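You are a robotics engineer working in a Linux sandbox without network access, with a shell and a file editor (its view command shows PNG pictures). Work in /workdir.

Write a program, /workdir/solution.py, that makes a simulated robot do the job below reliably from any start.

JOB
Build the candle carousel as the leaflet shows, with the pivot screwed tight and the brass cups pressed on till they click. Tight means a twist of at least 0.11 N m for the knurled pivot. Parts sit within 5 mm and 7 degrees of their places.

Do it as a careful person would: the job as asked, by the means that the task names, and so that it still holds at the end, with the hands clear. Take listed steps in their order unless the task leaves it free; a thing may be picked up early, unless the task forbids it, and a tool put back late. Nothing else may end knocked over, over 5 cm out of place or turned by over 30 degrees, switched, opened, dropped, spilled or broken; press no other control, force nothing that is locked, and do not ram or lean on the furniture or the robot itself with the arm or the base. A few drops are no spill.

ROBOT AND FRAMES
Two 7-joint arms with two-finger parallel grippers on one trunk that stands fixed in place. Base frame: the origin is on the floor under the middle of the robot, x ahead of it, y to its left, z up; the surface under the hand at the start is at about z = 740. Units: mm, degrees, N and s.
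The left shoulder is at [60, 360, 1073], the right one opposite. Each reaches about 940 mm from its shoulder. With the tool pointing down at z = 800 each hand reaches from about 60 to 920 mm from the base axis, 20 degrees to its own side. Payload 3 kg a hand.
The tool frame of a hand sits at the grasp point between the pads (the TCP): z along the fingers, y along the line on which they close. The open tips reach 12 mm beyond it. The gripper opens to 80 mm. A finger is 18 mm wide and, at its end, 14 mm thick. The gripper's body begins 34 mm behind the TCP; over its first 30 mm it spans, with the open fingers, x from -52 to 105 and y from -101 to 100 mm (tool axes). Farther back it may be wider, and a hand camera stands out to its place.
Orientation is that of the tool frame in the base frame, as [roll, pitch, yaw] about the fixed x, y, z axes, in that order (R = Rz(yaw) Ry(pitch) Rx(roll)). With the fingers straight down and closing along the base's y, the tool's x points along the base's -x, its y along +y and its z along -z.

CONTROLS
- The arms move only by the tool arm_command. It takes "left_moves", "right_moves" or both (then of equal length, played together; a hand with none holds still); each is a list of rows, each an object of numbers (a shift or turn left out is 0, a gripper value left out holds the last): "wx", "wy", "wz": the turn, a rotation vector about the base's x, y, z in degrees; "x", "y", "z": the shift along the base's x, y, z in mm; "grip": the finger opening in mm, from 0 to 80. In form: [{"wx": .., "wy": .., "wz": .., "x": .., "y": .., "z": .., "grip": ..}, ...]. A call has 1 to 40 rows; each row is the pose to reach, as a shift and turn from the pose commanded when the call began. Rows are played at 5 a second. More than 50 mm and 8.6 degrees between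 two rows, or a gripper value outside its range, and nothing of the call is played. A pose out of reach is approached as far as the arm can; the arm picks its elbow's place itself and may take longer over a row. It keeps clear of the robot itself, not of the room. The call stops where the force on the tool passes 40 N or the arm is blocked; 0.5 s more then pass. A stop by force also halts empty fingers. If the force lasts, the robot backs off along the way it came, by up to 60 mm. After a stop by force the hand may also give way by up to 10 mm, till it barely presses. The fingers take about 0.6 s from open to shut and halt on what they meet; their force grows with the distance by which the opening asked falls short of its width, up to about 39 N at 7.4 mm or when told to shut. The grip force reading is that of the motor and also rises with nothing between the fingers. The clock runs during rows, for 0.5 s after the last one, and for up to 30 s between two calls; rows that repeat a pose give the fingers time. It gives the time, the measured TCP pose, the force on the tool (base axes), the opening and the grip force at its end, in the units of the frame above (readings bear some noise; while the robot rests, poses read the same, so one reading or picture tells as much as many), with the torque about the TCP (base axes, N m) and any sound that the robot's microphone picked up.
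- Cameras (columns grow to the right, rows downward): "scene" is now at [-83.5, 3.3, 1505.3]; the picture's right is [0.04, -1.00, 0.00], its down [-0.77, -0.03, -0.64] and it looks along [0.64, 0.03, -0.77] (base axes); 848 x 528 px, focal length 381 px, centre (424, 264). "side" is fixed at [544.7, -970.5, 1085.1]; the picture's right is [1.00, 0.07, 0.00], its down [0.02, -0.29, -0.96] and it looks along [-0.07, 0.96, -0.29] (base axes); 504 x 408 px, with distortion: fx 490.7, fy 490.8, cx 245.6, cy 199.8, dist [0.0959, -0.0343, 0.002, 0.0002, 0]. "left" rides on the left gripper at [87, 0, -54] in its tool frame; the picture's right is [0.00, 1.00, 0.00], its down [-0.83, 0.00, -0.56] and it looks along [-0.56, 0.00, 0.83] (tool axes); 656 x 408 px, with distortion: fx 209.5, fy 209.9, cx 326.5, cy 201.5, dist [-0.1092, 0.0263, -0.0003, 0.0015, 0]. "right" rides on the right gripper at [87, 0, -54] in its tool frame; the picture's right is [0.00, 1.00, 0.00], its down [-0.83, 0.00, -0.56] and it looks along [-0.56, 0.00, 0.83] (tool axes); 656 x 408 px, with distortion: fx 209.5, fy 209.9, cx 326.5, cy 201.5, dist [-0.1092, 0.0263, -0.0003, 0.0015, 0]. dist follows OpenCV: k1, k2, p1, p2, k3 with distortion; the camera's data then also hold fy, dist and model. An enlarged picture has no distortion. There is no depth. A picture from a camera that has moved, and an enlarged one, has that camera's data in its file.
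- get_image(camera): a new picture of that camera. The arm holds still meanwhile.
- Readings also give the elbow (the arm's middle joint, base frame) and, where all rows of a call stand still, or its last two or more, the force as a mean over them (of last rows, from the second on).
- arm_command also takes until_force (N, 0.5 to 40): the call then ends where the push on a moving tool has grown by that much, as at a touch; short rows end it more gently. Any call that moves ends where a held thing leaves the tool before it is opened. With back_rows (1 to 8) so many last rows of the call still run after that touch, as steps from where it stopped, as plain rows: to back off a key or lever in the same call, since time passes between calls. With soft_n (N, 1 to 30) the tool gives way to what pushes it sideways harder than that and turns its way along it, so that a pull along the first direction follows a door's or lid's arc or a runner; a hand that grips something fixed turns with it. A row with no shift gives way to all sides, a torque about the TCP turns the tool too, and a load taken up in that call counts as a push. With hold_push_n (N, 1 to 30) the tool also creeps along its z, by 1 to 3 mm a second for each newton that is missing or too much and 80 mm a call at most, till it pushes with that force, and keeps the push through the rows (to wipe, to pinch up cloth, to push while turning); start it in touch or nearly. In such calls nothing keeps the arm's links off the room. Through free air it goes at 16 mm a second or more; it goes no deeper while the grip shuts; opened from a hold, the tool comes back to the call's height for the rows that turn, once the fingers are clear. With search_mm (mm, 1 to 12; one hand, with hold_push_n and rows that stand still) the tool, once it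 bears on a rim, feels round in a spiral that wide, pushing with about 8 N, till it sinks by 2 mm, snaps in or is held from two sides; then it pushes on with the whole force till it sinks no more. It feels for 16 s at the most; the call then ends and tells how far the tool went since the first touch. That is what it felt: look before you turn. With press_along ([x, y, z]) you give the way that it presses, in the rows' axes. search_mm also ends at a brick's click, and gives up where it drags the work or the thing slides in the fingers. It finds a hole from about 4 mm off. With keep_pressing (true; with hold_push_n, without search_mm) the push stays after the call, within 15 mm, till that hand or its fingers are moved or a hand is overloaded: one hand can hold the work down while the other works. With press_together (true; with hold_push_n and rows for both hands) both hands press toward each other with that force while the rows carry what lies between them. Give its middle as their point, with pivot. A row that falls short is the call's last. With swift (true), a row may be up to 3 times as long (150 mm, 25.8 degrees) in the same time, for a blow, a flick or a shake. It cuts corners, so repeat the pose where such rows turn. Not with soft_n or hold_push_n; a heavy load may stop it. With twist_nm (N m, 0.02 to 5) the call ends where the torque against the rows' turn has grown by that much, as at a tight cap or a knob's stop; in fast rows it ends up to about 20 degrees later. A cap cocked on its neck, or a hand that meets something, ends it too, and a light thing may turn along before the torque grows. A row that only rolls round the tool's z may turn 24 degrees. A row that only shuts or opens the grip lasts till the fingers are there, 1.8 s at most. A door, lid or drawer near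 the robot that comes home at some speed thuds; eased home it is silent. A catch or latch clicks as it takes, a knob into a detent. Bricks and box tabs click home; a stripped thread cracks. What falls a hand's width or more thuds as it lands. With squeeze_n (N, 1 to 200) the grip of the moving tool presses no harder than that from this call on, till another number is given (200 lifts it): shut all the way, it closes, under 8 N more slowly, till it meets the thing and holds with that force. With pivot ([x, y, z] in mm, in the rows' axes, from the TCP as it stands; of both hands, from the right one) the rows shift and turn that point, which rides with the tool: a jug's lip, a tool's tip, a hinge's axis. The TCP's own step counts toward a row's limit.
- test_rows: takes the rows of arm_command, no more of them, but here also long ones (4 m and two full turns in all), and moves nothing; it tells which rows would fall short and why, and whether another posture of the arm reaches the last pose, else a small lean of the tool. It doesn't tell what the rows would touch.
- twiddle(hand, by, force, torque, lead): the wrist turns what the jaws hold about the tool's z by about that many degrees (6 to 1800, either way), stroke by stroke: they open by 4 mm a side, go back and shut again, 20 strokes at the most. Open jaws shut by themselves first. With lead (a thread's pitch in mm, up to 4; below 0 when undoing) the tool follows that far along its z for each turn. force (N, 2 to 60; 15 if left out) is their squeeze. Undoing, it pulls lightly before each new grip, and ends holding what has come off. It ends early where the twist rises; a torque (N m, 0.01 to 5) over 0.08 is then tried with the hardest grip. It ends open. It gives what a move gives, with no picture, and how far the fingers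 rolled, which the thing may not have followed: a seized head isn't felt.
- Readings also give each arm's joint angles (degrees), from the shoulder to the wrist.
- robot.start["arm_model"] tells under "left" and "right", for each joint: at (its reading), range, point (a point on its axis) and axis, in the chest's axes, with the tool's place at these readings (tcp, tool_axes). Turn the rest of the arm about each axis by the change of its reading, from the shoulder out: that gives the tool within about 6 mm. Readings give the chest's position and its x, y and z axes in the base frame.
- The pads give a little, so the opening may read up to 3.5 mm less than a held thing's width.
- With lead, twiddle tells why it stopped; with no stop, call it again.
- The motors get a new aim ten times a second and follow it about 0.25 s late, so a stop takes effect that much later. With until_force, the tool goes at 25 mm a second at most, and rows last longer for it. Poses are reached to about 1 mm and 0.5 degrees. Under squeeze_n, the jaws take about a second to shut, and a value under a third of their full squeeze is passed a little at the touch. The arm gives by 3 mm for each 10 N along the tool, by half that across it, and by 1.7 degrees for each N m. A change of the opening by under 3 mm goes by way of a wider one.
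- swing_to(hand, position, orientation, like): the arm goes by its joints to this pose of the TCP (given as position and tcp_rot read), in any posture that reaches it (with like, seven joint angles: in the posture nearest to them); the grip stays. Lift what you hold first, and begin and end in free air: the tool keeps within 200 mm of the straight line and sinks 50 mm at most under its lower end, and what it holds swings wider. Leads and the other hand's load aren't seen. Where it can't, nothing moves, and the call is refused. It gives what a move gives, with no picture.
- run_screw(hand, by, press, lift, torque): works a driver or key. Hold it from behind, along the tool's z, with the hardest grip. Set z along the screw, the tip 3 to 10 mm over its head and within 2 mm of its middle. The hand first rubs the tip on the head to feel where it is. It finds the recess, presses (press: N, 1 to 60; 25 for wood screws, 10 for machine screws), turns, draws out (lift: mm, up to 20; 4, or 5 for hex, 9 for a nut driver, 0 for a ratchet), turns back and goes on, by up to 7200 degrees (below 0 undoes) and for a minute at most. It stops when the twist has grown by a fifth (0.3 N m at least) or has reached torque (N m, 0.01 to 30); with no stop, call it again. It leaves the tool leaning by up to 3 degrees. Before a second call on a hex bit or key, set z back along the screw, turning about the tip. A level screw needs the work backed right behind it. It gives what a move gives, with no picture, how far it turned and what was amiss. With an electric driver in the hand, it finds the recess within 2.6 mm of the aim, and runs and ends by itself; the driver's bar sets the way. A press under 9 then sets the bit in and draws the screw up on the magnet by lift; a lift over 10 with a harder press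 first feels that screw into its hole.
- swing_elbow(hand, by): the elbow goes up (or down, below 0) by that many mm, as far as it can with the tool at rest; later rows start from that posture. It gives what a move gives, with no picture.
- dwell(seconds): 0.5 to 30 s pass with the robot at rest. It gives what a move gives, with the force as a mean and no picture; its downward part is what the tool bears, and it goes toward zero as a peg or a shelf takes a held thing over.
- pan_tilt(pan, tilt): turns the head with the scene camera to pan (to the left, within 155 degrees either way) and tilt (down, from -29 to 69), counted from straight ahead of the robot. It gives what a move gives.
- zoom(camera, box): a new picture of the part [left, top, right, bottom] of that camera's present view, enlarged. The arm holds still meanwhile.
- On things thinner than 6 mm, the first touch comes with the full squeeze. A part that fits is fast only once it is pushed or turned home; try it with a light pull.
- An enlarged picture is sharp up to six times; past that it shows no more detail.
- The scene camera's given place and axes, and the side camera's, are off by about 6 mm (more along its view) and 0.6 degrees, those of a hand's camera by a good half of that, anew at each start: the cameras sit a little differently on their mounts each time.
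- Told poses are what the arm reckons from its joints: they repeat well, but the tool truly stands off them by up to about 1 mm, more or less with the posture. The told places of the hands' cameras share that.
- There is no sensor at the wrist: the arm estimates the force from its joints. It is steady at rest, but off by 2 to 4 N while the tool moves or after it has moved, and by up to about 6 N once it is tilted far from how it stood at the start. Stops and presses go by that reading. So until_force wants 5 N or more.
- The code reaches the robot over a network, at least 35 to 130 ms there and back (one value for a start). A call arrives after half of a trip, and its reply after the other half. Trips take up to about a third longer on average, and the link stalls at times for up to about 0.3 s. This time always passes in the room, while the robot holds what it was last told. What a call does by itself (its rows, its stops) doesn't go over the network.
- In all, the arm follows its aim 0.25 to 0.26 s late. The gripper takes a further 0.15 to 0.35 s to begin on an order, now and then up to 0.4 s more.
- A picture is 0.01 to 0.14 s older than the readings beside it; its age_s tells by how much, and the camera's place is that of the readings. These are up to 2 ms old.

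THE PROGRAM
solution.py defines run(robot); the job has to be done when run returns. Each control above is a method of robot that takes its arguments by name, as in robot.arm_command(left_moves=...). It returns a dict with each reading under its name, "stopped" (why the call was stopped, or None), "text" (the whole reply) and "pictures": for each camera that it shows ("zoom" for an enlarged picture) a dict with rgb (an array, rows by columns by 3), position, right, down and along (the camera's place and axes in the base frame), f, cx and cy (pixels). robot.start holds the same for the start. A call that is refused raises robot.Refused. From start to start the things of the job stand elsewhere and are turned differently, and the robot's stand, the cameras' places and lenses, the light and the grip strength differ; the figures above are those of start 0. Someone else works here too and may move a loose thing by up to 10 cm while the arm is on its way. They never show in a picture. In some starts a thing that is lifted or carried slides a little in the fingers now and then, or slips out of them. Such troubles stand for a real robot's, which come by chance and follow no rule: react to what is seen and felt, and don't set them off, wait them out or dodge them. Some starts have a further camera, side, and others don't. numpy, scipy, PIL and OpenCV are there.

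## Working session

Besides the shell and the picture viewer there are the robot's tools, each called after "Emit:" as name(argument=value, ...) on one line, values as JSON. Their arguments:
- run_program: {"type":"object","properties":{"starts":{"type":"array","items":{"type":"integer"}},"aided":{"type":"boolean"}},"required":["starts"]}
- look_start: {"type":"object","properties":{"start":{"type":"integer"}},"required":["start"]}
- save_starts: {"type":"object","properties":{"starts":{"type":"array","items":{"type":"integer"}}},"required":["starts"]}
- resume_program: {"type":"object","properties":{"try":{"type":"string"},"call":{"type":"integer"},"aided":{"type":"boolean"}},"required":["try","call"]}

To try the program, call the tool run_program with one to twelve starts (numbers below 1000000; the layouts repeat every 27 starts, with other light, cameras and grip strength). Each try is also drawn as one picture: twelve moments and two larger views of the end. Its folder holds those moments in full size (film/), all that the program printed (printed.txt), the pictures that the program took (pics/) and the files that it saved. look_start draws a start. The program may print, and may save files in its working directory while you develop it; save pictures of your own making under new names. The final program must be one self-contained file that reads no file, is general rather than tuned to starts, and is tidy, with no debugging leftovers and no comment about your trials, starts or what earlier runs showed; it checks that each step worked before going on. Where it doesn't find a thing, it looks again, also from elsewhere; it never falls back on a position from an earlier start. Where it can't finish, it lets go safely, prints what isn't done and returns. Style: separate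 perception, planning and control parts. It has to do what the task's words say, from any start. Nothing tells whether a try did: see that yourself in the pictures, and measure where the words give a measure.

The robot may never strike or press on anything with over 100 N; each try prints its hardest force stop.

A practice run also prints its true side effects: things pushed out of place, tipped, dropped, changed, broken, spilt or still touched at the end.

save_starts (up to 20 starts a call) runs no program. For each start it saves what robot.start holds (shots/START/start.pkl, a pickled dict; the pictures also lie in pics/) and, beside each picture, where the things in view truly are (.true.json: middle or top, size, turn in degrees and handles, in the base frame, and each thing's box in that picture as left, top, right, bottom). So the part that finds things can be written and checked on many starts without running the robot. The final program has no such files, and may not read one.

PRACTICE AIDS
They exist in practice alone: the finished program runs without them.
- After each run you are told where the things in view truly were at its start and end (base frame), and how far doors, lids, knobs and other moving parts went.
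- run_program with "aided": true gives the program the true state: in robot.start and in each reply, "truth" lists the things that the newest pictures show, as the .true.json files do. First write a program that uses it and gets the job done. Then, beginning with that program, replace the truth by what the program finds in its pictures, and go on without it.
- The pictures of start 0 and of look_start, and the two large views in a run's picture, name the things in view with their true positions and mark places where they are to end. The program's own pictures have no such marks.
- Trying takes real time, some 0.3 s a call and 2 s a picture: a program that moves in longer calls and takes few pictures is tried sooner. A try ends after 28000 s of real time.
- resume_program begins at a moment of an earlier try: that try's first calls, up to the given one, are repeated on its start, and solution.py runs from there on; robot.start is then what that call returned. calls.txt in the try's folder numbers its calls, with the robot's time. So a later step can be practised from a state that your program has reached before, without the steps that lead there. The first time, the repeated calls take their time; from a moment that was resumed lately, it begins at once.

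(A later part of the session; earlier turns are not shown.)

```bash
cd /workdir/dev; cat src/g_ctrl.py src/h_eyes.py
```

```text
# ======================================================================================
# Control: the arms and the cameras
# ======================================================================================

SIDES = "left", "right"
ROW_SECONDS = 0.2


class Mishap(Exception):
    """A step didn't go as planned; it may be tried again."""


class Arm:
    """One arm: its readings, the pose that it was last told, its load and its moves."""

    def __init__(self, rig, side):
        self.rig, self.side = rig, side
        reading = rig.reading
        chest = frame(np.array(reading["chest axes"]).T, reading["chest position"])
        self.kinematics = Kinematics(reading["arm_model"][side], chest)
        self.rest = shift(self.kinematics.shoulder + (320, 0, 170)) @ DOWN
        self.aim = self.pose
        self.stalled = False   # a move has fallen short since the arm was last straightened
        self.load = None   # the part between the fingers, with its pose in the tool frame
        self.load_width = 0.0

    @property
    def pose(self):
        return tool_pose(self.rig.reading, self.side)

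    @property
    def opening(self):
        return self.rig.reading[self.side + "_grip_width"]

    @property
    def twist(self):
        """The torque on the tool about the upright."""
        return self.rig.reading[self.side + "_torque"][2]

    @property
    def joints(self):
        return np.array(self.rig.reading[self.side + "_joint angles"])

    @property
    def holding(self):
        return self.load is not None and abs(self.opening - self.load_width) < 4

    @property
    def askew(self):
        """Whether the elbow has strayed far from the top, where the planner expects it."""
        usual = self.kinematics.inverse([self.aim])[0]
        elbows = self.kinematics.forward(np.vstack([usual, self.joints]))[1][:, 3]
        return norm(elbows[0] - elbows[1]) > 110 or abs(self.joints[2]) > 60

    def bodies(self):
        """The hand and the limbs, as they hide things from a camera."""
        spine = self.kinematics.spine(self.joints[None])[0]
        return [Body(hand_shape(round(self.opening)), self.pose)] + [
            Body(LIMB, shift(a) @ turn(swing(Z, b - a))) for a, b in zip(spine, spine[1:])]

    def rows(self, poses, grip):
        rows = []
        for pose in poses:
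            values = np.r_[pose[:3, 3] - self.aim[:3, 3], turn_of(pose @ inverse(self.aim))]
            rows.append(dict(zip(("x", "y", "z", "wx", "wy", "wz"), values.round(3).tolist())))
            if grip is not None:
                rows[-1]["grip"] = float(np.clip(grip, 0, 80))
        return {self.side + "_moves": rows}

    def play(self, poses, grip=None, **options):
        """Plays one row for each pose and returns the last reply."""
        for first in range(0, len(poses), 40):
            part = poses[first:first + 40]
            reply = self.rig.call("arm_command", **self.rows(part, grip), **options)
            if reply["stopped"] or "out of reach" in reply["text"]:
                self.aim, self.stalled = self.pose, "out of reach" in reply["text"]
                raise Mishap(f"the {self.side} arm stopped: {reply['stopped'] or 'out of reach'}")
            self.aim = part[-1]
        return reply

    def glide(self, pose, speed=150, rest=0, **options):
        """Goes straight to a pose at so many mm a second, and stays there for `rest` rows."""
        degrees = min(8.0, 1 + speed / 15)
        return self.play(steps(self.aim, pose, speed * ROW_SECONDS, degrees) + [pose] * rest, **options)

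    def straighten(self):
        """Swings the arm into its usual posture at its place of rest."""
        self.rig.call("swing_to", hand=self.side, position=self.rest[:3, 3].tolist(), orientation=[180, 0, 180],
                      like=self.kinematics.inverse([self.rest])[0][0].tolist())
        self.aim, self.stalled = self.pose, False

    def grip(self, opening, **options):
        self.play([self.aim], opening, **options)

    def circle(self, centre, angle, degrees, sink=0.0):
        """Turns the hand about the upright through a point, by so many degrees a row."""
        shares = np.linspace(0, 1, int(np.ceil(abs(angle) / degrees)) + 1)[1:]
        return self.play([shift(-share * sink * Z) @ turn(share * angle * Z, centre) @ self.aim for share in shares])


class Rig:
    """The robot with its two arms and its cameras."""

    def __init__(self, robot):
        self.robot = robot
        self.reading = {key: value for key, value in robot.start.items() if key != "pictures"}
        self.arms = {side: Arm(self, side) for side in SIDES}
        self.lenses = {name: robot.start["pictures"][name] for name in ("scene", *SIDES)}
        self.mounts = {side: inverse(arm.pose) @ told_pose(self.lenses[side]) for side, arm in self.arms.items()}
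        self.corrections = {name: np.eye(4) for name in self.lenses}
        self.balances = {name: np.ones(3) for name in self.lenses}

    def call(self, name, **arguments):
        try:
            reply = getattr(self.robot, name)(**arguments)
        except self.robot.Refused as refusal:
            raise Mishap(f"{name} was refused: {refusal}") from refusal
        self.reading.update({key: value for key, value in reply.items() if key in self.reading})
        return reply

    def turn_head(self, pan, tilt):
        self.call("pan_tilt", pan=pan, tilt=tilt)
        self.lenses["scene"] = self.call("get_image", camera="scene")["pictures"]["scene"]

    def camera_pose(self, name):
        told = self.arms[name].pose @ self.mounts[name] if name in SIDES else told_pose(self.lenses[name])
        return told @ self.corrections[name]

    def look(self, name, points):
        """An enlarged view that holds the points, as far as the camera faces them."""
        lens = self.lenses[name]
        q = moved(inverse(self.camera_pose(name)), points)
        q[:, 2] = np.maximum(q[:, 2], 0.45 * norm(q[:, :2], axis=1))
        matrix = np.array([[lens["f"], 0, lens["cx"]], [0, lens.get("fy", lens["f"]), lens["cy"]], [0, 0, 1]])
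        distortion = np.array(lens.get("dist", np.zeros(5)), float)
        pixels = cv2.projectPoints(q, np.zeros(3), np.zeros(3), matrix, distortion)[0][:, 0]
        size = np.array(lens["rgb"].shape[1::-1])
        low, high = np.clip(pixels.min(0), 0, size), np.clip(pixels.max(0), 0, size)
        half = np.minimum(np.maximum((high - low) / 2 + 7, size / 12), size / 2)
        middle = np.clip((low + high) / 2, half, size - half)
        reply = self.call("zoom", camera=name, box=np.r_[middle - half, middle + half].round(1).tolist())
        picture = reply["pictures"]["zoom"]
        screens = self.arms[name].bodies()[:1] if name in SIDES else sum((arm.bodies() for arm in self.arms.values()), [])
        if name in SIDES:
            screens[0].shape = Shape("fingers and palm", screens[0].shape.solids[:1 - len(HAND_BODY)])
        return View(picture, Standpoint(told_pose(picture) @ self.corrections[name]), self.balances[name], screens)
# ======================================================================================
# Perception at work: which pictures to take, and what to learn from them
# ======================================================================================

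class Eyes:
    """Keeps the scene up to date. It moves the head, but never an arm."""
    CELL = 250

    def __init__(self, rig):
        self.rig = rig
        self.scene = Scene(self.find_base())

    def find_base(self, others=()):
        """The base's pose from the scene camera, which looks to other sides if need be."""
        rig = self.rig
        for direction in (None, (0, 48), (25, 45), (-25, 45), (0, 62)):
            if direction:
                rig.turn_head(*direction)
            view = rig.look("scene", np.array(list(itertools.product((300, 1000), (-560, 560), [TABLE_LEVEL]))))
            base = Body(BASE, spot_base(view))
            rig.balances["scene"] = rig.balances["scene"] * colour_balance(view, base.pose[:3, 3])
            views = [rig.look("scene", base.centre + 1.2 * (base.points - base.centre))]
            for reach in (14, 5):
                fit([base], views, reach, [doubt(12, (0.7, 0.7, 0.01))], others)
            if agreement(base, views, others)[0] > 0.5:
                match_turn(base, 90, views, others, 0)
                return base.pose
            rig.balances["scene"] = np.ones(3)
        raise Mishap("the base isn't to be seen")

    def calibrate_hand(self, arm):
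        """Finds where a hand's camera truly sits, from its own fingers and the level base below them."""
        rig, side, base = self.rig, arm.side, self.scene.base
        wide = rig.look(side, base.centre + 1.4 * (base.points - base.centre))
        gains = colour_balance(wide, base.pose[:3, 3])
        rig.balances[side], wide.rgb = rig.balances[side] * gains, wide.rgb * gains
        close = [rig.look(side, moved(arm.pose, list(itertools.product((-20, 20), ys, (-36, 20)))))
                 for ys in ((-75, 75), (-75, -30), (30, 75))]
        told = wide.standpoint.pose
        hand = Body(Shape("fingers", hand_shape(arm.opening).solids[:1 - len(HAND_BODY)]),
                    told @ inverse(rig.mounts[side] @ rig.corrections[side]))
        standpoint, fixed = Standpoint(told, (5, 0.4)), doubt(0.01, 0.001)
        for view in (wide, *close):
            view.standpoint, view.screens = standpoint, []
        tries = []
        for offset in [(0, 0, 0), *itertools.product((-3.5, 3.5), (-3.5, 3.5), (-6, 6))]:
            standpoint.pose = told @ shift(offset)
            fit([hand], close[:1], 5, [fixed])
            tries.append((agreement(hand, close[:1])[0], standpoint.pose))
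        standpoint.pose, standpoint.slack = max(tries, key=lambda entry: entry[0])[1], (0.01, 0.001)
        base.pose = levelled(base.pose, TABLE_LEVEL + TRAY_HEIGHT + BASE_HEIGHT)
        for reach in (20, 6):
            fit([base], [wide], reach, [doubt((15, 15, 3), 0.01)], [hand])
        match_turn(base, 90, [wide], [hand])
        standpoint.slack = 3, 0.5
        fit([hand, base], [wide, *close], 1.5, [fixed, doubt((5, 5, 2), (0.01, 0.01, 2))])
        rig.corrections[side] = rig.corrections[side] @ inverse(told) @ standpoint.pose
        if min(agreement(hand, close)[0], agreement(base, [wide], [hand])[0]) < 0.5:
            raise Mishap(f"the {side} camera doesn't show the fingers and the base clearly")

    def calibrate_head(self):
        """Lays the scene out round the base as the hands saw it, and makes the scene camera agree."""
        rig = self.rig
        self.scene.lay_out(self.scene.base.pose)
        base, tray = (Body(body.shape, body.pose) for body in (self.scene.base, self.scene.tray))
        views = [rig.look("scene", base.centre + 1.3 * (base.points - base.centre)), rig.look("scene", tray.points)]
        told = views[0].standpoint.pose
        views[0].standpoint = views[1].standpoint = standpoint = Standpoint(told, (8, 0.6))
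        fit([base], views[:1], 25, [doubt(0.01, 0.001)])
        fit([base, tray], views, 5, [doubt(0.01, 0.001), doubt(0.5, 0.02)])
        rig.corrections["scene"] = rig.corrections["scene"] @ inverse(told) @ standpoint.pose

    def find_leaflet(self):
        scene = self.scene
        view = self.rig.look("scene", moved(scene.origin, list(itertools.product((100, 420), (-540, 540), (-27, 220)))))
        scene.leaflet.pose = spot_leaflet(view, scene.origin)
        fit([scene.leaflet], [view], 8, [doubt((8, 8, 0.1), (0.05, 0.05, 3))])

    def cells(self):
        """Points on the tray's level that stand for the whole working area, the nearest to the base first."""
        places = itertools.product((-115, 135), np.arange(-2, 3) * self.CELL, [-BASE_HEIGHT])
        return moved(self.scene.origin, sorted(places, key=norm))

    def survey(self):
        """Takes stock with the scene camera: a close look at each known part and at each blob on the table.

        Returns the places of the blobs that are left unexplained.
        """
        scene = self.scene
        for part in list(scene.loose):
            self.inspect("scene", part.centre, 20)
        view = self.rig.look("scene", moved(scene.origin, list(itertools.product((-260, 300), (-650, 650), (-27, 60)))))
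        finder = Finder(scene, view, scene.origin[:3, 3] - BASE_HEIGHT * Z, 700)
        for colour, blob in finder.blobs():
            self.inspect("scene", finder.place_of(blob), 60, 150 if colour == TURNTABLE.colour else 70)
        wanted = {kind.colour for kind in KINDS if scene.missing(kind) > 0}
        return [finder.place_of(blob) for colour, blob in finder.blobs() if colour in wanted]

    def inspect(self, camera, centre, radius, height=70):
        """Brings the loose parts within a radius of a point up to date."""
        centre = np.r_[centre[:2], self.scene.origin[2, 3] - BASE_HEIGHT]
        known = [part.points for part in self.scene.loose if norm((part.centre - centre)[:2]) < radius]
        view = self.rig.look(camera, np.vstack([centre + ring(radius + 50, 0), centre + ring(radius, height), *known]))
        Finder(self.scene, view, centre, radius).run()

    def study(self, camera, part):
        """Measures a loose part closely. One that stands about straight is taken to stand flat."""
        views, others = [self.rig.look(camera, part.points)], self.scene.things()
        fit([part], views, 2, [doubt(3, 8)], others)
        if part.shape in (HUB, TURNTABLE):
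            match_turn(part, part.shape.repeat, views, others)
            fit([part], views, 1, [doubt(2, 3)], others)
        if part.shape is not VANE and angle_between(part.pose[:3, 2], Z) < 5:
            flat = Body(part.shape, levelled(part.pose, part.pose[2, 3]))
            floating = self.scene.height(flat)
            flat.pose = shift(-floating * (abs(floating) < 2.5) * Z) @ flat.pose
            others.remove(part)
            fit([flat], views, 2, [doubt((3, 3, 0.5), (0.1, 0.1, 2))], others)
            if agreement(flat, views, others, 0.3)[0] > agreement(part, views, others, 0.3)[0] - 0.08:
                part.pose = flat.pose

    def measure_holders(self, arm, seat):
        """Measures the base and what turns on it, up to and with `seat`, from this arm's camera."""
        chain = [seat]
        while chain[0].holder:
            chain.insert(0, chain[0].holder)
        things = self.scene.things() + ([Body(arm.load.shape, arm.pose @ arm.load.pose)] if arm.load else [])
        for link in chain:
            others = [thing for thing in things if thing not in (link, *link.fixtures())]
            if not link.holder:
                self.measure_base([self.rig.look(arm.side, link.assembly().points)], others)
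            elif link.shape.repeat != ROUND:
                disc_only = moved(link.pose, link.shape.solids[0].points * (1.2, 1.2, 1.5))
                self.measure_seated(link, [self.rig.look(arm.side, disc_only)], others)

    def measure_base(self, views, others):
        """Measures the base where it was, else close by, else where the scene camera finds it."""
        base, before = self.scene.base.assembly(), self.scene.base.pose
        for reach in (3, 12, None):
            pose = before if reach else self.find_base([other for other in others if not isinstance(other, Seat)])
            base.pose = levelled(shift(pose[:3, 3] - before[:3, 3]) @ before, before[2, 3])
            fit([base], views, reach or 8, [doubt((8, 8, 1.5), (0.15, 0.15, 2))], others)
            if agreement(base, views, others)[0] > 0.55:
                if agreement(Body(base.shape.off_axis(), base.pose), views, others)[0] < 0.5:
                    match_turn(base, 90, views, others, 8)
                    fit([base], views, 2, [doubt(1, (0.15, 0.15, 2))], others)
                self.scene.base.pose = base.pose
                return
        raise Mishap("the base isn't where it was")

    @staticmethod
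    def measure_seated(seat, views, others):
        """Measures the turntable or the hub, which have a little play and may have turned."""
        seat.offset = seat.place @ turn(heading((inverse(seat.place) @ seat.offset)[:3, 0]) * Z)
        body = seat.assembly()
        fit([body], views, 2, [doubt((0.4, 0.4, 0.25), (0.3, 0.3, 0.01))], others)
        match_turn(body, 360 if seat.fixtures() else seat.shape.repeat, views, others, 8)
        fit([body], views, 1.5, [doubt((0.3, 0.3, 0.15), (0.2, 0.2, 2))], others)
        seat.pose = body.pose

    def measure_load(self, arm):
        """Measures how the part lies between the fingers; it may have slid or turned."""
        load, tool = arm.load, arm.pose
        kind, expected = load.shape, tool @ load.pose
        views = [self.rig.look(arm.side, moved(expected, kind.centre + 1.15 * (kind.points - kind.centre)))]

        def tried(change, reach, mm, degrees):
            body = Body(kind, tool @ change @ load.pose)
            fit([body], views, reach, [doubt(mm, degrees, tool[:3, :3], moved(tool, PAD_MIDDLE * Z) - body.pose[:3, 3])])
            return agreement(body, views, (), 0.35)[0], body.pose
        stayed, pose = tried(np.eye(4), 1.5, (0.3, 0.15, 0.3), 0.4)
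        best = tried(np.eye(4), 3, (3, 0.2, 3), (1, 6, 1))
        if max(stayed, best[0]) < 0.8:
            changes = [turn(pitch * Y, PAD_MIDDLE * Z) @ shift(z * Z) for pitch in (-30, -14, 0, 14, 30) for z in (0, 5)]
            changes += [shift(x * X) for x in (-6, 6)]
            changes += [load.pose @ turn(roll * X, VANE_AXIS) @ inverse(load.pose)
                        for roll in (-90, -45, 45, 90) if kind is VANE]
            best = max([best] + [tried(change, 5, (5, 0.3, 5), (2, 12, 2)) for change in changes],
                       key=lambda entry: entry[0])
        if best[0] > stayed + 0.08:
            pose = best[1]
        load.pose = inverse(tool) @ pose

    def confirm(self, camera, seat, proud=0.0):
        """Whether a part is seen to sit on a seat, or so many mm above it."""
        kind, place = seat.shape, seat.pose @ shift(proud * Z)
        body, others = Body(kind, place), [other for other in self.scene.things() if other is not seat]
        views = [self.rig.look(camera, body.points)]
        fit([body], views, 3, [doubt(1, 3)], others)
        off, lean = norm(body.pose[:3, 3] - place[:3, 3]), angle_between(body.pose[:3, 2], place[:3, 2])
        return agreement(body, views, others)[0] > 0.45 and off < 3 and lean < 6


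def levelled(pose, z):
    return shift((*pose[:2, 3], z)) @ turn(heading(pose[:3, 0]) * Z)
```

```bash
cd /workdir/dev; cat src/i_job.py
```

```text
# ======================================================================================
# The job
# ======================================================================================

THREAD_START = 4.0    # how high the pivot stands on the stud before it is screwed down
FREE_AIR = 1100.0     # the height from which an arm may swing freely
NUDGES = [(0, 0), (0, 0), (1.2, 0), (-1.2, 0), (0, 1.2), (0, -1.2), (2.4, 0), (-2.4, 0)]


class Builder:
    """Builds the carousel step by step."""

    def __init__(self, robot):
        self.rig = Rig(robot)
        self.arms = list(self.rig.arms.values())
        self.eyes = self.scene = self.planner = None
        self.bound_for_seat = False   # else the part in hand is to be laid down and taken anew
        self.tight = False

    # ---- the leaflet's steps

    def build(self):
        self.prepare()
        self.fill(PIVOT)
        self.persist(self.run_pivot_down)
        self.persist(self.tighten_pivot)
        for kind in (CUP, TEALIGHT, TURNTABLE, CACTUS, HUB, VANE):
            self.fill(kind)
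        for kind in self.audit():
            self.fill(kind)

    def undone(self):
        if not self.scene:
            return ["the whole carousel"]
        counts = {kind.name: sum(not seat.filled for seat in self.scene.seats_of(kind)) for kind in KINDS}
        return [f"{count} x {name}" for name, count in counts.items() if count] + ["tightening the pivot"] * (not self.tight)

    def persist(self, step, tries=5):
        """Does a step, and after a mishap does it again."""
        for left in reversed(range(tries)):
            try:
                return step()
            except Mishap as mishap:
                if not left:
                    raise
                print(f"trying again: {mishap}")

    def prepare(self):
        """Clears the view, finds the base, tunes the cameras on it and takes stock of the parts."""
        for arm in self.arms:
            arm.glide(shift(max(0, arm.rest[2, 3] - 150 - arm.aim[2, 3]) * Z) @ arm.aim, grip=80)
            arm.play(sweep(arm, arm.aim, arm.rest))
        self.eyes = Eyes(self.rig)
        self.scene = self.eyes.scene
        self.planner = Planner(self.arms, self.scene)
        for arm in self.arms:
            heights = iter(range(200, 300, 20))
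            self.persist(lambda: self.calibrate(arm, next(heights)))
            self.park(arm)
        self.eyes.calibrate_head()
        self.eyes.find_leaflet()
        self.search(KINDS)

    def calibrate(self, arm, height):
        self.view_from_above(arm, self.scene.base.pose[:3, 3], height)
        self.eyes.calibrate_hand(arm)

    def fill(self, kind):
        """Brings a part of this kind to each of its seats."""
        seats = self.scene.seats_of(kind)
        for _ in range(4 * len(seats) + 4):
            free = [seat for seat in seats if not seat.filled]
            if not free:
                return
            self.persist(lambda: self.move_part(kind, free), 8)
        raise Mishap(f"not every {kind.name} could be brought to its seat")

    def audit(self):
        """Looks the carousel over with each hand. Returns the kinds of the parts that have left their seats."""
        scene = self.scene
        unseen = [seat for seat in scene.seats if seat.shape in (TEALIGHT, CACTUS, VANE)]
        for arm, side in itertools.product(sorted(self.arms, key=lambda arm: arm.pose[2, 3]), (0, 100, -100)):
            if unseen:
                with contextlib.suppress(Mishap):
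                    self.view_from_above(arm, scene.base.centre + side * Y, 290)
                    self.eyes.measure_holders(arm, scene.seats_of(HUB)[0])
                    unseen = [seat for seat in unseen if not self.eyes.confirm(arm.side, seat)]
        for seat in unseen:
            seat.filled = False
        return list(dict.fromkeys(seat.shape for seat in unseen))

    def move_part(self, kind, seats):
        arm = next((arm for arm in self.arms if arm.load), None) or self.fetch(kind, seats)
        self.check_load(arm)
        self.eyes.measure_load(arm)
        holds = [Grasp(inverse(arm.load.pose), arm.load_width)]
        put = self.planner.puts(arm, dict.fromkeys(seats, 0), holds)[0].best
        if not (put.body and self.bound_for_seat):
            put = self.planner.puts(arm, self.planner.relays(seats), holds)[0].best
        if not put.body:
            raise Mishap(f"there is no place for the {kind.name} as it is held")
        with self.watching(put.pose):
            (self.insert if isinstance(put.body, Seat) else self.lay_down)(arm, put)

    @contextlib.contextmanager
    def watching(self, pose):
        """Makes the planner shun a pose of the tool if the work there goes wrong."""
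        try:
            yield
        except Mishap:
            self.planner.shunned.append(pose)
            raise

    # ---- getting about

    def travel(self, arm, goal, opening=None, rest=3):
        """Takes the hand over everything to a pose, with the other arm out of the way."""
        for other in self.arms:
            if other is not arm or arm.stalled:
                self.park(other)
        self.follow_route(arm, goal, opening, rest)

    def follow_route(self, arm, goal, opening=None, rest=0):
        rows = self.planner.route(arm, goal, opening or arm.opening)
        if not rows:
            raise Mishap(f"the {arm.side} hand has no free way")
        arm.play(rows + [goal] * rest, opening)

    def park(self, arm):
        """Takes an arm to its place of rest; by its joints if it is wound up, once it is above everything."""
        if max(gap(arm.aim, arm.rest)) > 5:
            try:
                self.follow_route(arm, arm.rest)
            except Mishap:
                if arm.pose[2, 3] < FREE_AIR:
                    with contextlib.suppress(Mishap):
                        arm.glide(shift((FREE_AIR - arm.aim[2, 3]) * Z) @ arm.aim, 100)
            if arm.stalled or arm.askew:
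                arm.straighten()

    def view_from_above(self, arm, point, height):
        """Holds the hand's camera over a point, looking out from the shoulder."""
        shoulder = arm.kinematics.shoulder
        bearing, distance = heading(point - shoulder), norm((point - shoulder)[:2])
        place = moved(turn(bearing * Z), (np.clip(distance - 20, 260, 720), 0, 0)) + (*shoulder[:2], point[2] + height)
        self.travel(arm, pinch(place, bearing), 80, rest=4)

    def search(self, kinds):
        """Looks for missing parts: with the scene camera, then with the hands over each part of the table."""
        for arm in self.arms:
            self.park(arm)
        for cell in (*self.eyes.survey()[:4], *self.eyes.cells()):
            if all(self.scene.missing(kind) <= 0 for kind in kinds):
                return
            arm = min(self.arms, key=lambda arm: norm(arm.kinematics.shoulder - cell))
            with contextlib.suppress(Mishap):
                self.view_from_above(arm, cell, 280)
                self.eyes.inspect(arm.side, cell, 0.75 * Eyes.CELL)

    # ---- taking a part

    def fetch(self, kind, seats):
        """Takes a loose part of this kind, after a last look from close by. Returns the arm that holds it."""
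        scene, studied = self.scene, None
        if not scene.loose_of(kind):
            self.search([kind])
        for _ in range(8):
            parts = [studied] if studied else scene.loose_of(kind)
            if not parts:
                raise Mishap(f"no {kind.name} is to be seen")
            if kind is CACTUS and not studied:
                self.offer_hole(parts, seats)
            move = self.planner.next_move(parts, seats)
            if not move:
                self.look_closer(parts)
                studied = None
                continue
            arm, pick = move.arm, move.pick
            distance, angle = gap(arm.aim, backed(pick.pose))
            with self.watching(pick.pose):
                if studied and distance < 35 and angle < 25:
                    self.take(move)
                    return arm
                self.travel(arm, backed(pick.pose), pick.opening)
            studied = self.find_again(arm, pick.body)
        raise Mishap(f"no {kind.name} can be grasped")

    def find_again(self, arm, part):
        """The part as the hand's camera shows it now, there or close by; or None."""
        place = part.centre
        for radius in (75, 150):
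            self.eyes.inspect(arm.side, place, radius)
            near = [other for other in self.scene.loose_of(part.shape) if norm(other.centre - place) < 25]
            if near:
                part = min(near, key=lambda other: norm(other.centre - place))
                self.eyes.study(arm.side, part)
                return part
        return None

    def look_closer(self, parts):
        """Looks afresh at parts for which no grasp was found."""
        for part in parts:
            arm = min(self.arms, key=lambda arm: norm(arm.kinematics.shoulder - part.centre))
            self.view_from_above(arm, part.centre, 170)
            if part in self.scene.loose:
                self.scene.loose.remove(part)
            self.find_again(arm, part)

    def take(self, move):
        arm, pose, part = move.arm, move.pick.pose, move.pick.body
        kind = part.shape
        try:
            if abs(arm.opening - move.pick.opening) > 2:
                arm.grip(move.pick.opening)
            arm.play(steps(arm.aim, backed(pose, 45), 20, 6) + steps(backed(pose, 45), backed(pose, 22), 12, 6))
            arm.glide(pose, 25, rest=1, until_force=12)
            arm.grip(0, squeeze_n=200)
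            arm.load, arm.load_width = Body(kind, inverse(move.grasp.hold)), move.grasp.width
            if not arm.holding:
                raise Mishap(f"the fingers missed the {kind.name}")
        except Mishap:
            self.let_go(arm, move.pick.opening)
            self.find_again(arm, part)
            raise
        self.scene.loose.remove(part)
        self.bound_for_seat = isinstance(move.put.body, Seat)
        arm.play([shift(z * Z) @ pose for z in (3, 8, 15, 24, 35, 45, 45, 45)])

    def check_load(self, arm):
        """If the part has left the fingers, looks where it went."""
        if not arm.holding:
            name, arm.load = arm.load.shape.name, None
            arm.glide(shift(40 * Z) @ arm.aim, rest=4)
            self.eyes.inspect(arm.side, arm.pose[:3, 3], 150)
            raise Mishap(f"the {name} slipped out of the fingers")

    def let_go(self, arm, opening):
        arm.load = None
        arm.grip(opening)
        arm.play([backed(arm.aim, distance) for distance in (5, 14, 26, 40, HOVER, HOVER, HOVER)])

    # ---- setting a part down

    def lay_down(self, arm, put):
        """Lays the load on a free spot, to be taken again with another grasp or by the other arm."""
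        kind = arm.load.shape
        self.travel(arm, shift(30 * Z) @ put.pose, rest=0)
        arm.glide(shift(5 * Z) @ put.pose, 50, until_force=12)
        self.lower(arm, put.pose, (2.5, 0.5, -1), 0.8)
        part = Body(kind, arm.pose @ arm.load.pose)
        self.let_go(arm, put.opening)
        self.scene.loose.append(part)
        self.find_again(arm, part)

    def insert(self, arm, put):
        """Lines the load up with its seat by sight, lowers it by feel, lets go and checks that it sits."""
        seat, kind = put.body, arm.load.shape
        above = shift((kind.depth + 7) * Z)
        self.travel(arm, shift((kind.depth + 22) * Z) @ put.pose)
        for nudge in NUDGES:
            for _ in range(4):
                self.check_load(arm)
                self.eyes.measure_load(arm)
                self.eyes.measure_holders(arm, seat.holder)
                goal = nearest_likeness(seat, arm.pose @ arm.load.pose) @ inverse(arm.load.pose)
                goal = shift(moved(turn(heading(goal[:3, 1]) * Z), (nudge[1], nudge[0], 0))) @ goal
                if max(gap(put.pose, goal)) > 9:
                    raise Mishap(f"the {kind.name} or its seat has moved")
                distance, angle = gap(arm.aim, above @ goal)
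                arm.glide(above @ goal, 40, rest=2)
                if distance < 3 and angle < 2:
                    break
            if self.push_home(arm, kind, goal):
                break
            arm.glide(above @ goal, 30, rest=2)
        else:
            raise Mishap(f"the {kind.name} doesn't go onto its seat")
        part = Body(kind, arm.pose @ arm.load.pose)
        self.let_go(arm, put.opening)
        seat.filled = True
        if not self.sits(arm, seat, THREAD_START * (kind is PIVOT)):
            seat.filled = False
            self.scene.loose.append(part)
            self.find_again(arm, part)
            raise Mishap(f"the {kind.name} doesn't sit right")
        print(f"a {kind.name} is in place")

    def sits(self, arm, seat, proud=0.0):
        """Whether a part is seen on its seat: from where the hand is, or else from above."""
        self.eyes.measure_holders(arm, seat.holder)
        if self.eyes.confirm(arm.side, seat, proud):
            return True
        self.view_from_above(arm, seat.pose[:3, 3], 200)
        self.eyes.measure_holders(arm, seat.holder)
        return self.eyes.confirm(arm.side, seat, proud)

    def push_home(self, arm, kind, goal):
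        """Lowers the load onto its seat. Returns whether it got there; for a cup, whether it clicked."""
        if kind is CUP:
            return self.lower(arm, goal, [kind.depth + 1, *np.arange(3, -11, -2.0)], 11, "snap")
        end = THREAD_START if kind is PIVOT else 0
        heights = [kind.depth + 1, kind.depth - 1.5, *np.arange(kind.depth - 4, end + 2, -7), end + 1, end - 1, end - 2.5]
        self.lower(arm, goal, heights, 1.8)
        return arm.pose[2, 3] - goal[2, 3] < end + 2.2

    @staticmethod
    def lower(arm, goal, heights, lag, sound=None):
        """Steps down through heights over a goal till the arm is held back by `lag` mm or a sound is heard.

        The push is then eased off. Returns whether the sound was heard.
        """
        heard = False
        for height in heights:
            text = arm.glide(shift(height * Z) @ goal, 15, rest=1)["text"]
            heard = any(line.startswith("heard") and sound in line for line in text.split("\n") if sound)
            if heard or arm.pose[2, 3] - arm.aim[2, 3] > lag:
                break
        held_back = arm.pose[2, 3] - arm.aim[2, 3]
        if held_back > 0.6:
            arm.glide(shift((held_back - 0.3) * Z) @ arm.aim, 20)
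        return heard

    # ---- turning seated parts

    def take_hold(self, seat, grasps, angle):
        """Puts open fingers round a seated part. Returns the arm and as much of the angle as it can turn."""
        for share in (1, 1 / 2, 1 / 4):
            plan = self.planner.turning(seat, grasps, share * angle)
            if plan:
                break
        else:
            raise Mishap(f"no hand can turn the {seat.shape.name}")
        arm, pose = plan
        with self.watching(pose):
            self.travel(arm, backed(pose), grasps[0].width + PICK_GAP)
            before = seat.pose[:3, 3]
            self.eyes.measure_holders(arm, seat)
            pose = shift(seat.pose[:3, 3] - before) @ pose
            arm.glide(backed(pose, 45), 60)
            arm.glide(pose, 25, rest=1, until_force=12)
        return arm, share * angle

    def run_pivot_down(self):
        """Twirls the pivot by its needle, so lightly that the needle slips once the knob is down."""
        pivot = self.scene.seats_of(PIVOT)[0]
        arm, angle = self.take_hold(pivot, PIVOT.grasps[:1], -240)
        start = arm.aim
        for _ in range(int(np.ceil(5 * 360 / -angle))):
            arm.grip(0, squeeze_n=15)
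            arm.circle(start[:3, 3], angle, 20, sink=1)
            arm.grip(PIVOT.grasps[0].width + PICK_GAP)
            arm.circle(start[:3, 3], -angle, 20, sink=-1)
        self.let_go(arm, 40)
        if not self.sits(arm, pivot, -1.0):
            raise Mishap("the pivot hasn't run down its thread")

    def tighten_pivot(self):
        """Turns the knurled knob till the whole base turns with it on the mat, or the wrist feels as much.

        That takes about twice the twist asked for, and it shows more surely than the wrist's torque does.
        """
        pivot, base = self.scene.seats_of(PIVOT)[0], self.scene.base
        for _ in range(8):
            arm, angle = self.take_hold(pivot, KNOB_GRASPS, -60)
            try:
                arm.grip(0, squeeze_n=200)
                self.eyes.measure_holders(arm, base)
                before, twists = base.pose, [arm.twist] * 4
                for _ in range(int(-angle / 2.5)):
                    arm.circle(before[:3, 3], -2.5, 1.5)
                    self.eyes.measure_holders(arm, base)
                    twists.append(arm.twist)
                    if heading((inverse(before) @ base.pose)[:3, 0]) < -2 or np.median(twists[-4:]) > twists[0] + 0.35:
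                        self.tight = True
                        print("the pivot is tight")
                        return
            finally:
                self.let_go(arm, KNOB_GRASPS[0].width + PICK_GAP)
        raise Mishap("the pivot doesn't get tight")

    def offer_hole(self, parts, seats):
        """Turns the turntable on by a hole if that brings a free one within better reach."""
        turntable = self.scene.seats_of(TURNTABLE)[0]
        left = self.planner.best_spin(parts, seats)[1]
        while left:
            arm, angle = self.take_hold(turntable, PIN_GRASPS, left)
            start = arm.aim
            try:
                arm.grip(0, squeeze_n=20)
                arm.circle(moved(turntable.pose, 140 * Z), angle, 7)
            finally:
                turntable.offset = turntable.offset @ turn(turn_of(arm.aim @ inverse(start))[2] * Z)
                self.let_go(arm, PIN_GRASPS[0].width + PICK_GAP)
            self.eyes.measure_holders(arm, turntable)
            left -= angle

    # ---- the end

    def withdraw(self):
        """Lays down what a hand still holds and takes both hands clear."""
        for arm in self.arms if self.planner else ():
            with contextlib.suppress(Mishap):
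                if arm.holding:
                    goals = self.planner.relays(self.scene.seats_of(arm.load.shape))
                    put = self.planner.puts(arm, goals, [Grasp(inverse(arm.load.pose), arm.load_width)])[0].best
                    if put.body:
                        self.lay_down(arm, put)
            with contextlib.suppress(Mishap):
                self.persist(lambda: self.park(arm), 2)


def run(robot):
    builder = Builder(robot)
    try:
        builder.build()
    except Mishap as mishap:
        print(f"giving up: {mishap}")
    builder.withdraw()
    undone = builder.undone()
    print("not done: " + ", ".join(undone) if undone else "the carousel is built")
```

```bash
cd /workdir/dev; sed -n 112,126p src/b_kit.py; cat dbg.py; cat sh.py; cat tl.sh; cat ed.py; cat go.sh; ls /workdir/runs | tail -8
```

```text
CUP = Kind(
    "cup", [lathe([(12, 0), (12, 7.2)], "brass", sides=24), lathe([(20.95, 7.1), (23.2, 17.4), (22.6, 18)], "brass")],
    [Mark(ring(21.2, 17.8, 40), Z, "brass"), Mark(ring(19.65, 11, 40), Z, "brass", hole=False, sunk=7)],
    colour="brass", rests=[(0, 0, 1), (17, 0, 0.95), (35, 0, 0.9), (180, 0, 0.7), (78, 0, 0.6)],
    lies=[UPRIGHT, (70, 0, 2, 0), (90, 0, 2, 0)], repeat=ROUND,
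    grasps=top_grasps(16, 46.4) + righting_grasps(10, 45), depth=5.5)
PIVOT = Kind(
    "pivot", [lathe([(12, 0), (12.9, 2), (12.9, 14), (12, 16)], "brass", sides=24),
              lathe([(3, 16), (3, 71), (0.5, 78)], "steel", sides=16)], [],
    colour="brass", rests=[(0, 0, 1), (90, 0, 0.8), (101, 0, 0.8), (62, 0, 0.7), (20, 0, 0.7)],
    lies=[UPRIGHT, (95, 0, 1, 95)], repeat=ROUND, grasps=pivot_grasps(), depth=11.6)
TEALIGHT = Kind(
    "tealight", [lathe([(18, 0), (18.9, 1), (18.9, 15.7)], "tin")],
    [Mark(ring(18.7, 15.8, 32), Z, "pink", hole=False), Mark(ring(17.6, 0, 32), -Z, "pink", hole=False)],
"""development wrapper: logs to log.txt, saves views"""
import os; os.environ['OPENBLAS_NUM_THREADS']='1'
import sys,time,pickle,traceback,shutil
import sol
from sol import *
cv2.setNumThreads(1)
np.set_printoptions(precision=1,suppress=True,linewidth=200)
from PIL import Image
G={}
def log(*a):
    with open('log.txt','a') as f: print(f"{G['rig'].reading['time']:.0f}s #{G['n']} c{time.process_time():.0f}",*a,file=f)
def rpy(T): return Rotation.from_matrix(T[:3,:3]).as_euler('xyz',degrees=True)
def ps(T): return f"{T[:3,3]} t{angle_between(T[:3,2],Z):.1f} y{heading(T[:3,0]):.1f}"
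def tp(T): l,y=lean_and_yaw(T); return f"{T[:3,3].round()} lean{norm(l):.0f} yaw{y:.0f}"
def overlay(view,bodies,others=()):
    im=np.clip(view.rgb,0,255).astype(np.uint8)
    for b in bodies:
        if not view.contains(view.pixels(b.points)).any(): continue
        e=expected_edges(b,view,view.hiding(b,[*bodies,*others]))
        if len(e.points)<2: continue
        lim=max(1,.5*view.scale(b.centre)); measure_edges(e,view,2.5*lim)
        for p,o,w in zip(e.pixels,e.offsets,e.weights):
            q=np.round(p).astype(int); cv2.rectangle(im,tuple(map(int,q)),tuple(map(int,q+[1,0])),(0,255,0) if abs(o)<lim and w>.18 else (0,0,255),-1)
    return im
def wrapm(cls,name,after=None,before=None):
    f=getattr(cls,name); static=isinstance(cls.__dict__[name],staticmethod)
    def g(*a,**k):
        m=before(*a,**k) if before else None
        r=f(*a,**k)
        if after: after(r,m,*a,**k)
        return r
    setattr(cls,name,staticmethod(g) if static else g)
def truth(name): return [(t['centre'],t['yaw'],t['tilt']) for t in G['rig'].reading.get('truth',[]) if t['name'].endswith({'cactus':'figure'}.get(name,name))]
def near(b):
    t=truth(b.shape.name); return min(t,key=lambda t:norm(t[0]-b.centre)) if t else ''
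def snap(tag):
    b=G['b']; rig=b.rig; robot,rig.robot=rig.robot,None; L=rig.lenses; rig.lenses={k:{**v,'rgb':np.zeros(v['rgb'].shape[:2]+(0,))} for k,v in L.items()}
    class P(pickle.Pickler):
        def persistent_id(s,o): return o.name.upper() if isinstance(o,Shape) and getattr(sol,o.name.upper(),None) is o else None 
    os.makedirs('snap',exist_ok=True)
    with open(f"snap/{G['n']}_{tag}.pkl",'wb') as f: P(f).dump(b)
    rig.robot=robot; rig.lenses=L
def unsnap(f):
    class U(pickle.Unpickler):
        def persistent_load(s,p): return getattr(sol,p)
    b=U(open(f,'rb')).load()
    for a in b.arms: a.kinematics.sense=np.sign(a.kinematics.axes[0,2]); a.__dict__.setdefault('stalled',False)
    b.planner and b.planner.__dict__.setdefault('onward',{})
    return b
def install():
    def call(r,m,rig,name,**a):
        if name=='test_rows': return
        G['n']+=1
        if name in('zoom','get_image'): return
        ex=[l for l in r['text'].split('\n') if l.startswith(('heard','stopped')) or 'reach' in l]
        h='left' if 'left_moves' in a else 'right'; arm=rig.arms[h]
        if ex: log('  !!',h,ex,arm.pose[:3,3],arm.joints,arm.opening)
        G['trace'].append(f"{arm.pose[2,3]-G['z0']:.1f}/{r[h+'_ft_force'][2]:.0f}"+('*' if ex else ''))
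    wrapm(Rig,'call',call)
    def look(r,m,rig,name,p): r.n=G['n']; G['view']=r
    wrapm(Rig,'look',look)
    def mv(r,m,pl,parts,seats,**k): log('plan',parts[0].shape.name,len(parts),r and f"{r.arm.side} cost {r.cost:.1f} pick {tp(r.pick.pose)} {r.pick.cost:.1f} put {tp(r.put.pose)} {r.put.cost:.1f} {'' if isinstance(r.put.body,Seat) else 'ASIDE'}")
    wrapm(Planner,'next_move',mv)
    wrapm(Eyes,'study',lambda r,m,e,c,p:log(' study',p.shape.name,p.centre,rpy(p.pose),f"{agreement(p,[G['view']],e.scene.things())[0]:.2f} moved",np.array(gap(m,p.pose)),near(p)),lambda e,c,p:(snap('study'),p.pose)[1])
    def insp(r,m,e,c,*a):
        new=[f'+{p.shape.name}{p.centre.round()}t{angle_between(p.pose[:3,2],Z):.0f}' for p in e.scene.loose if p not in m]+[f'-{p.shape.name}{p.centre.round()}' for p in m if p not in e.scene.loose]
        if new: log(' inspect',c,*new)
    wrapm(Eyes,'inspect',insp,lambda e,*a:(setattr(e,'args',a),snap('inspect'),list(e.scene.loose))[2])
    wrapm(Eyes,'survey',lambda r,m,e:log('survey missing',{k.name:e.scene.missing(k) for k in KINDS if e.scene.missing(k)}))
    def ml(r,m,e,arm):
        d=arm.load.pose@inverse(m); log(' load',arm.load.shape.name,f"w{arm.opening} {agreement(Body(arm.load.shape,arm.pose@arm.load.pose),[G['view']],(),.35)[0]:.2f} d",arm.load.pose[:3,3]-m[:3,3],turn_of(d))
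    wrapm(Eyes,'measure_load',ml,lambda e,arm:(snap('load'),arm.load.pose)[1])
    def mh(r,m,e,arm,seat):
        s=seat if getattr(seat.shape,'repeat',0) in(60,120) else e.scene.base
        o=e.scene.things()+([Body(arm.load.shape,arm.pose@arm.load.pose)] if arm.load else [])
        log(' holder',s.shape.name,ps(s.pose),'%.2f/%.0f'%agreement(s.assembly(),[G['view']],[x for x in o if x is not s and x not in s.fixtures()]),s.offset[:3,3] if s.holder else '','Tz',G['rig'].reading[arm.side+'_torque'][2])
    wrapm(Eyes,'measure_holders',mh,lambda e,arm,seat:(setattr(e,'args',(arm,seat)),snap('holders')))
    wrapm(Eyes,'confirm',lambda r,m,e,c,seat,*a:log(' confirm',seat.shape.name,r,seat.centre,near(seat)),lambda e,*a:(setattr(e,'args',a),snap('confirm')))
    wrapm(Eyes,'calibrate_hand',lambda r,m,e,arm:log('cal',arm.side,e.rig.corrections[arm.side][:3,3],turn_of(e.rig.corrections[arm.side]),ps(e.scene.base.pose),100*e.rig.balances[arm.side]))
    wrapm(Eyes,'find_leaflet',lambda r,m,e:log('leaflet',ps(inverse(e.scene.origin)@e.scene.leaflet.pose),'%.2f'%agreement(e.scene.leaflet,[G['view']])[0],'head',e.rig.corrections['scene'][:3,3],turn_of(e.rig.corrections['scene'])),lambda e:snap('leaflet'))
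    wrapm(Builder,'lower',lambda r,m,*a:log(' lower',*G['trace'],r),lambda arm,goal,*a:G.update(trace=[],z0=goal[2,3]))
    wrapm(Builder,'travel',lambda r,m,b,arm,goal,*a,**k:max(gap(arm.pose,goal))>2 and k.get('rest',1) and log(' travel off',np.array(gap(arm.pose,goal)),arm.joints))
    for n in('move_part','run_pivot_down','tighten_pivot'): wrapm(Builder,n,None,lambda *a:snap('step'))
    def pr(*a):
        log('>>',*a)
        if 'in place' not in a[0]: print(f"{G['rig'].reading['time']:.0f}",str(a[0])[:150])
    sol.print=pr
    init=Builder.__init__
    def binit(b,robot):
        if G.get('resume'):
            o=unsnap(G['resume']); b.__dict__.update(o.__dict__); b.rig.robot=robot; b.prepare=lambda:None
            b.rig.reading.update({k:v for k,v in robot.start.items() if k in b.rig.reading}); G['n']=int(os.path.basename(G['resume']).split('_')[0])
            del b.prepare; Builder.prepare=lambda b:None
            if G.get('down'): Builder.run_pivot_down=lambda b:None
            if b.tight: Builder.run_pivot_down=Builder.tighten_pivot=lambda b:None
        else: init(b,robot)
        G.update(b=b,rig=b.rig)
    Builder.__init__=binit
def mosaic(b,k):
    """one sharp picture of the whole table from the scene camera, for offline tests"""
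    rig=b.rig; L=rig.lenses['scene']; v=View(L,Standpoint(told_pose(L))); snap('mosaic')
    px=v.pixels(moved(b.scene.origin,list(itertools.product((-270,300),(-600,600),(-27,80))))); lo=np.clip(px.min(0),0,v.size); hi=np.clip(px.max(0),0,v.size)
    big=cv2.resize(L['rgb'],None,fx=6,fy=6,interpolation=cv2.INTER_CUBIC); K=lambda p,s=1:np.array([[p['f']*s,0,p['cx']*s-.5],[0,p['f']*s,p['cy']*s-.5],[0,0,1]])
    for x in np.arange(lo[0],hi[0]-10,150):
        for y in np.arange(lo[1],hi[1]-5,92):
            x,y=min(x,v.size[0]-154),min(y,v.size[1]-96)
            p=rig.robot.zoom(camera='scene',box=[x,y,x+154,y+96])['pictures']['zoom']
            H=K(L,6)@told_pose(L)[:3,:3].T@told_pose(p)[:3,:3]@np.linalg.inv(K(p))
            cv2.warpPerspective(p['rgb'],H,big.shape[1::-1],big,cv2.INTER_CUBIC,cv2.BORDER_TRANSPARENT)
    cv2.imwrite('mosaic.png',big); pickle.dump(rig.robot.start.get('truth'),open('truth.pkl','wb'))
def go(robot,only_prepare=False,resume=None,until=None,down=True):
    G.update(down=down,n=0,trace=[],z0=0,resume=resume); install(); t=time.time()
    if only_prepare: Builder.build=Builder.prepare; Builder.undone=lambda b:[]; Builder.search=mosaic
    if until:
        fill=Builder.fill
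        def f(b,kind):
            if kind.name==until: raise Mishap('until')
            fill(b,kind)
        Builder.fill=f
    try: sol.run(robot)
    except Exception: print(traceback.format_exc()[-200:]); log(traceback.format_exc()[-600:])
    snap('end'); print(f'real {time.time()-t:.0f} cpu {time.process_time():.0f}')
"""sh.py run call...: replay the measuring step that ends at or after each call and show its last view"""
from off import *
import sys
def replay(run,n):
    d=folder(run); c=sorted((int(os.path.basename(f).split('_')[0]),os.path.basename(f)[:-4]) for f in glob.glob(d+'/snap/*.pkl') if f.split('_')[-1][:-4] in('load','holders','confirm','inspect'))
    name=[x for k,x in c if k<n][-1]; b=at(run,name); e=b.eyes; tag=name.split('_')[1]; sc=b.scene
    arm=next((a for a in b.arms if a.load),None); held=[Body(arm.load.shape,arm.pose@arm.load.pose)] if arm else []; r=None
    try:
        if tag=='load': e.measure_load(arm); B=[Body(arm.load.shape,arm.pose@arm.load.pose)]; O=[]
        elif tag=='holders':
            s=e.args[1] if getattr(e.args[1].shape,'repeat',0) in(60,120) else sc.base
            O=[t for t in sc.things() if t is not s and t not in s.fixtures()]+held; B=[s.assembly()]; e.measure_holders(*e.args); B=[s.assembly()]
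        elif tag=='confirm': r=e.confirm(*e.args); B=[e.args[1]]; O=sc.things()
        else: e.inspect(*e.args); B=sc.loose; O=sc.things()
    except (Mishap,KeyError,AttributeError) as x: r="fail"
    v=b.views[0 if tag=='holders' and s is sc.base else -1]
    return b,v,B,O,r,name
if __name__=='__main__':
    ims=[]
    for a in sys.argv[1:]:
        if '_' in a: run=a; continue
        b,v,B,O,r,name=replay(run,int(a)); im=overlay(v,B,O); k=min(480/im.shape[1],340/im.shape[0]); im=cv2.resize(im,None,fx=k,fy=k,interpolation=cv2.INTER_AREA)
        o=np.zeros((340,480,3),np.uint8); o[:im.shape[0],:im.shape[1]]=im; cv2.putText(o,f'{name} {r or ""} '+('%.2f/%.0f'%agreement(B[0],[v],O) if B else ''),(2,14),0,.5,(255,0,0)); ims.append(o)
    grid(ims,'/workdir/v/a.png',min(3,len(ims)))
# tl.sh run from to [pattern]
bash lg.sh $1 "${4:-inspect scene}" | awk -v a=$2 -v b=$3 '{ if ($1+0>=a && $1+0<=b) print }' | sed -E 's/ Tz .*//' | cut -c1-150
import subprocess
def sub(name,*pairs):
    import glob
    p=glob.glob(f'/workdir/dev/src/{name}*.py')[0] if len(name)==1 else '/workdir/dev/'+name
    s=open(p).read()
    for a,b in zip(pairs[::2],pairs[1::2]):
        if isinstance(a,tuple):
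            i=s.index(a[0]); j=s.index(a[1],i+1) if a[1] else len(s); s=s[:i]+b+s[j:]
        else:
            assert s.count(a)==1,(s.count(a),a)
            s=s.replace(a,b)
    open(p,'w').write(s); subprocess.run(['python','/workdir/dev/build.py'])
cat > /workdir/solution.py <<F
import sys; sys.path.insert(0,'/workdir/dev')
import dbg
def run(robot): dbg.go(robot,$1)
F
021_start22
021_start25
021_start26
021_start4
022_start11
022_start15
022_start22
022_start5
```

```bash
cd /workdir/dev; cat off.py; cat why.py; ls /workdir/runs/022_start22 /workdir/runs/022_start22/snap | head -40; df -h /workdir | tail -1
```

```text
"""offline replay helpers"""
from dbg import *
import dbg, glob
from rect import load, grid
def folder(r): return glob.glob(f'/workdir/runs/{r}' if '_' in str(r) else f'/workdir/runs/{int(r):03d}_*')[0]
def pics(d):
    z=[int(l.split()[0]) for l in open(d+'/calls.txt') if l.split()[3:4]==['zoom']]
    return dict(zip(z[::-1],sorted(glob.glob(d+'/pics/*_zoom.png'),key=lambda f:-int(os.path.basename(f).split('_')[0]))))
class Replay:
    """serves the saved zoom pictures from call n+1 on"""
    class Refused(Exception): pass
    def __init__(s,d,n): s.d,s.n,s.pics=d,n,pics(d)
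    def zoom(s,camera,box):
        s.n+=1; return {'pictures':{'zoom':load(s.pics[s.n])},'text':'','stopped':None}
def at(r,name):
    d=folder(r); f=glob.glob(f'{d}/snap/{name}*')[0]; b=unsnap(f); b.rig.robot=Replay(d,int(os.path.basename(f).split('_')[0]))
    look=b.rig.look; b.views=[]
    def l(*a): v=look(*a); b.views.append(v); return v
    b.rig.look=l
    return b
def snaps(r,tag): return sorted(int(os.path.basename(f).split('_')[0]) for f in glob.glob(f'{folder(r)}/snap/*_{tag}.pkl'))
def survey(r):
    b=at(r,f"{snaps(r,'inspect')[0]}_inspect"); b.eyes.survey(); return b
def crop(view,im,p,mm=60,size=220):
    c=view.pixels(p); h=mm*view.scale(p); M=np.float32([[size/2/h,0,size/2-c[0]*size/2/h],[0,size/2/h,size/2-c[1]*size/2/h]])
    return cv2.warpAffine(im,M,(size,size))
class Mosaic:
    class Refused(Exception): pass
    def __init__(s,d,L): s.big,s.L=cv2.imread(d+'/mosaic.png'),L
    def zoom(s,camera,box):
        L=s.L; l,t,r,b=box; k=min(848/(r-l),528/(b-t)); w,h=round((r-l)*k),round((b-t)*k)
        big=s.big[max(0,int(t*6)-12):int(b*6)+12,max(0,int(l*6)-12):int(r*6)+12]; ox,oy=max(0,int(l*6)-12),max(0,int(t*6)-12)
        if k<5: big=cv2.GaussianBlur(big,(0,0),.6*np.sqrt((6/k)**2-1.2))
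        M=np.float32([[6/k,0,6*l+3/k-.5-ox],[0,6/k,6*t+3/k-.5-oy]])
        rgb=cv2.warpAffine(big,M,(w,h),flags=cv2.WARP_INVERSE_MAP|cv2.INTER_CUBIC)
        return {'pictures':{'zoom':{**L,'rgb':rgb,'f':L['f']*k,'cx':(L['cx']-l)*k,'cy':(L['cy']-t)*k}},'text':'','stopped':None}
def mosaics(): return {int(f.split('start')[1].split('/')[0]):os.path.dirname(f) for f in sorted(glob.glob('/workdir/runs/*/mosaic.png'))}
def from_mosaic(st):
    d=mosaics()[st]; b=unsnap(glob.glob(d+'/snap/*_mosaic.pkl')[0]); b.rig.robot=Mosaic(d,b.rig.lenses['scene'])
    G['rig']=b.rig; b.rig.reading['truth']=pickle.load(open(d+'/truth.pkl','rb'))
    return b
from off import *
import sys, collections
def why(b,part,test=lambda g:True,skews=((0,11),(0,4.5))):
    pl=b.planner
    for arm in b.arms:
        out=[]
        for g,c in zip(part.shape.grasps,pl.picks(arm,part,skews)):
            if not test(g): continue
            for r in c.reaches:
                poses=[r.pose,shift(25*Z)@r.pose,backed(r.pose,20),backed(r.pose)]
                cl=[(min(pl.clearances(arm,poses,r.joints[None],r.opening,[o],6),default=6),o.shape.name) for o in pl.obstacles(arm)]
                out.append((min(cl),tp(r.pose),g.hold[:3,3].round(),g.width,round(r.cost,1)))
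        print(arm.side,len(out)); [print('  ',*o) for o in sorted(out,key=lambda o:-o[0][0])[:4]]
if __name__=='__main__':
    b=unsnap('snap/23_scene.pkl'); why(b,min(b.scene.loose_of(VANE),key=lambda p:p.centre[0]),lambda g:not g.firm)
    b=unsnap('snap/15_scene.pkl'); why(b,max(b.scene.loose_of(VANE),key=lambda p:p.centre[0]));why(b,max(b.scene.loose_of(CACTUS),key=lambda p:p.centre[0]))
/workdir/runs/022_start22:
calls.txt
film
film.png
log.txt
pics
printed.txt
snap
solution.py

/workdir/runs/022_start22/snap:
114_holders.pkl
115_confirm.pkl
116_step.pkl
118_holders.pkl
122_holders.pkl
124_holders.pkl
126_holders.pkl
128_holders.pkl
130_holders.pkl
132_holders.pkl
134_holders.pkl
136_holders.pkl
138_holders.pkl
140_holders.pkl
142_holders.pkl
144_holders.pkl
146_holders.pkl
148_holders.pkl
150_holders.pkl
153_step.pkl
156_inspect.pkl
157_study.pkl
159_inspect.pkl
160_study.pkl
165_load.pkl
167_load.pkl
168_holders.pkl
169_load.pkl
169_step.pkl
/dev/vda        252G  3.6G   78G   5% /
```

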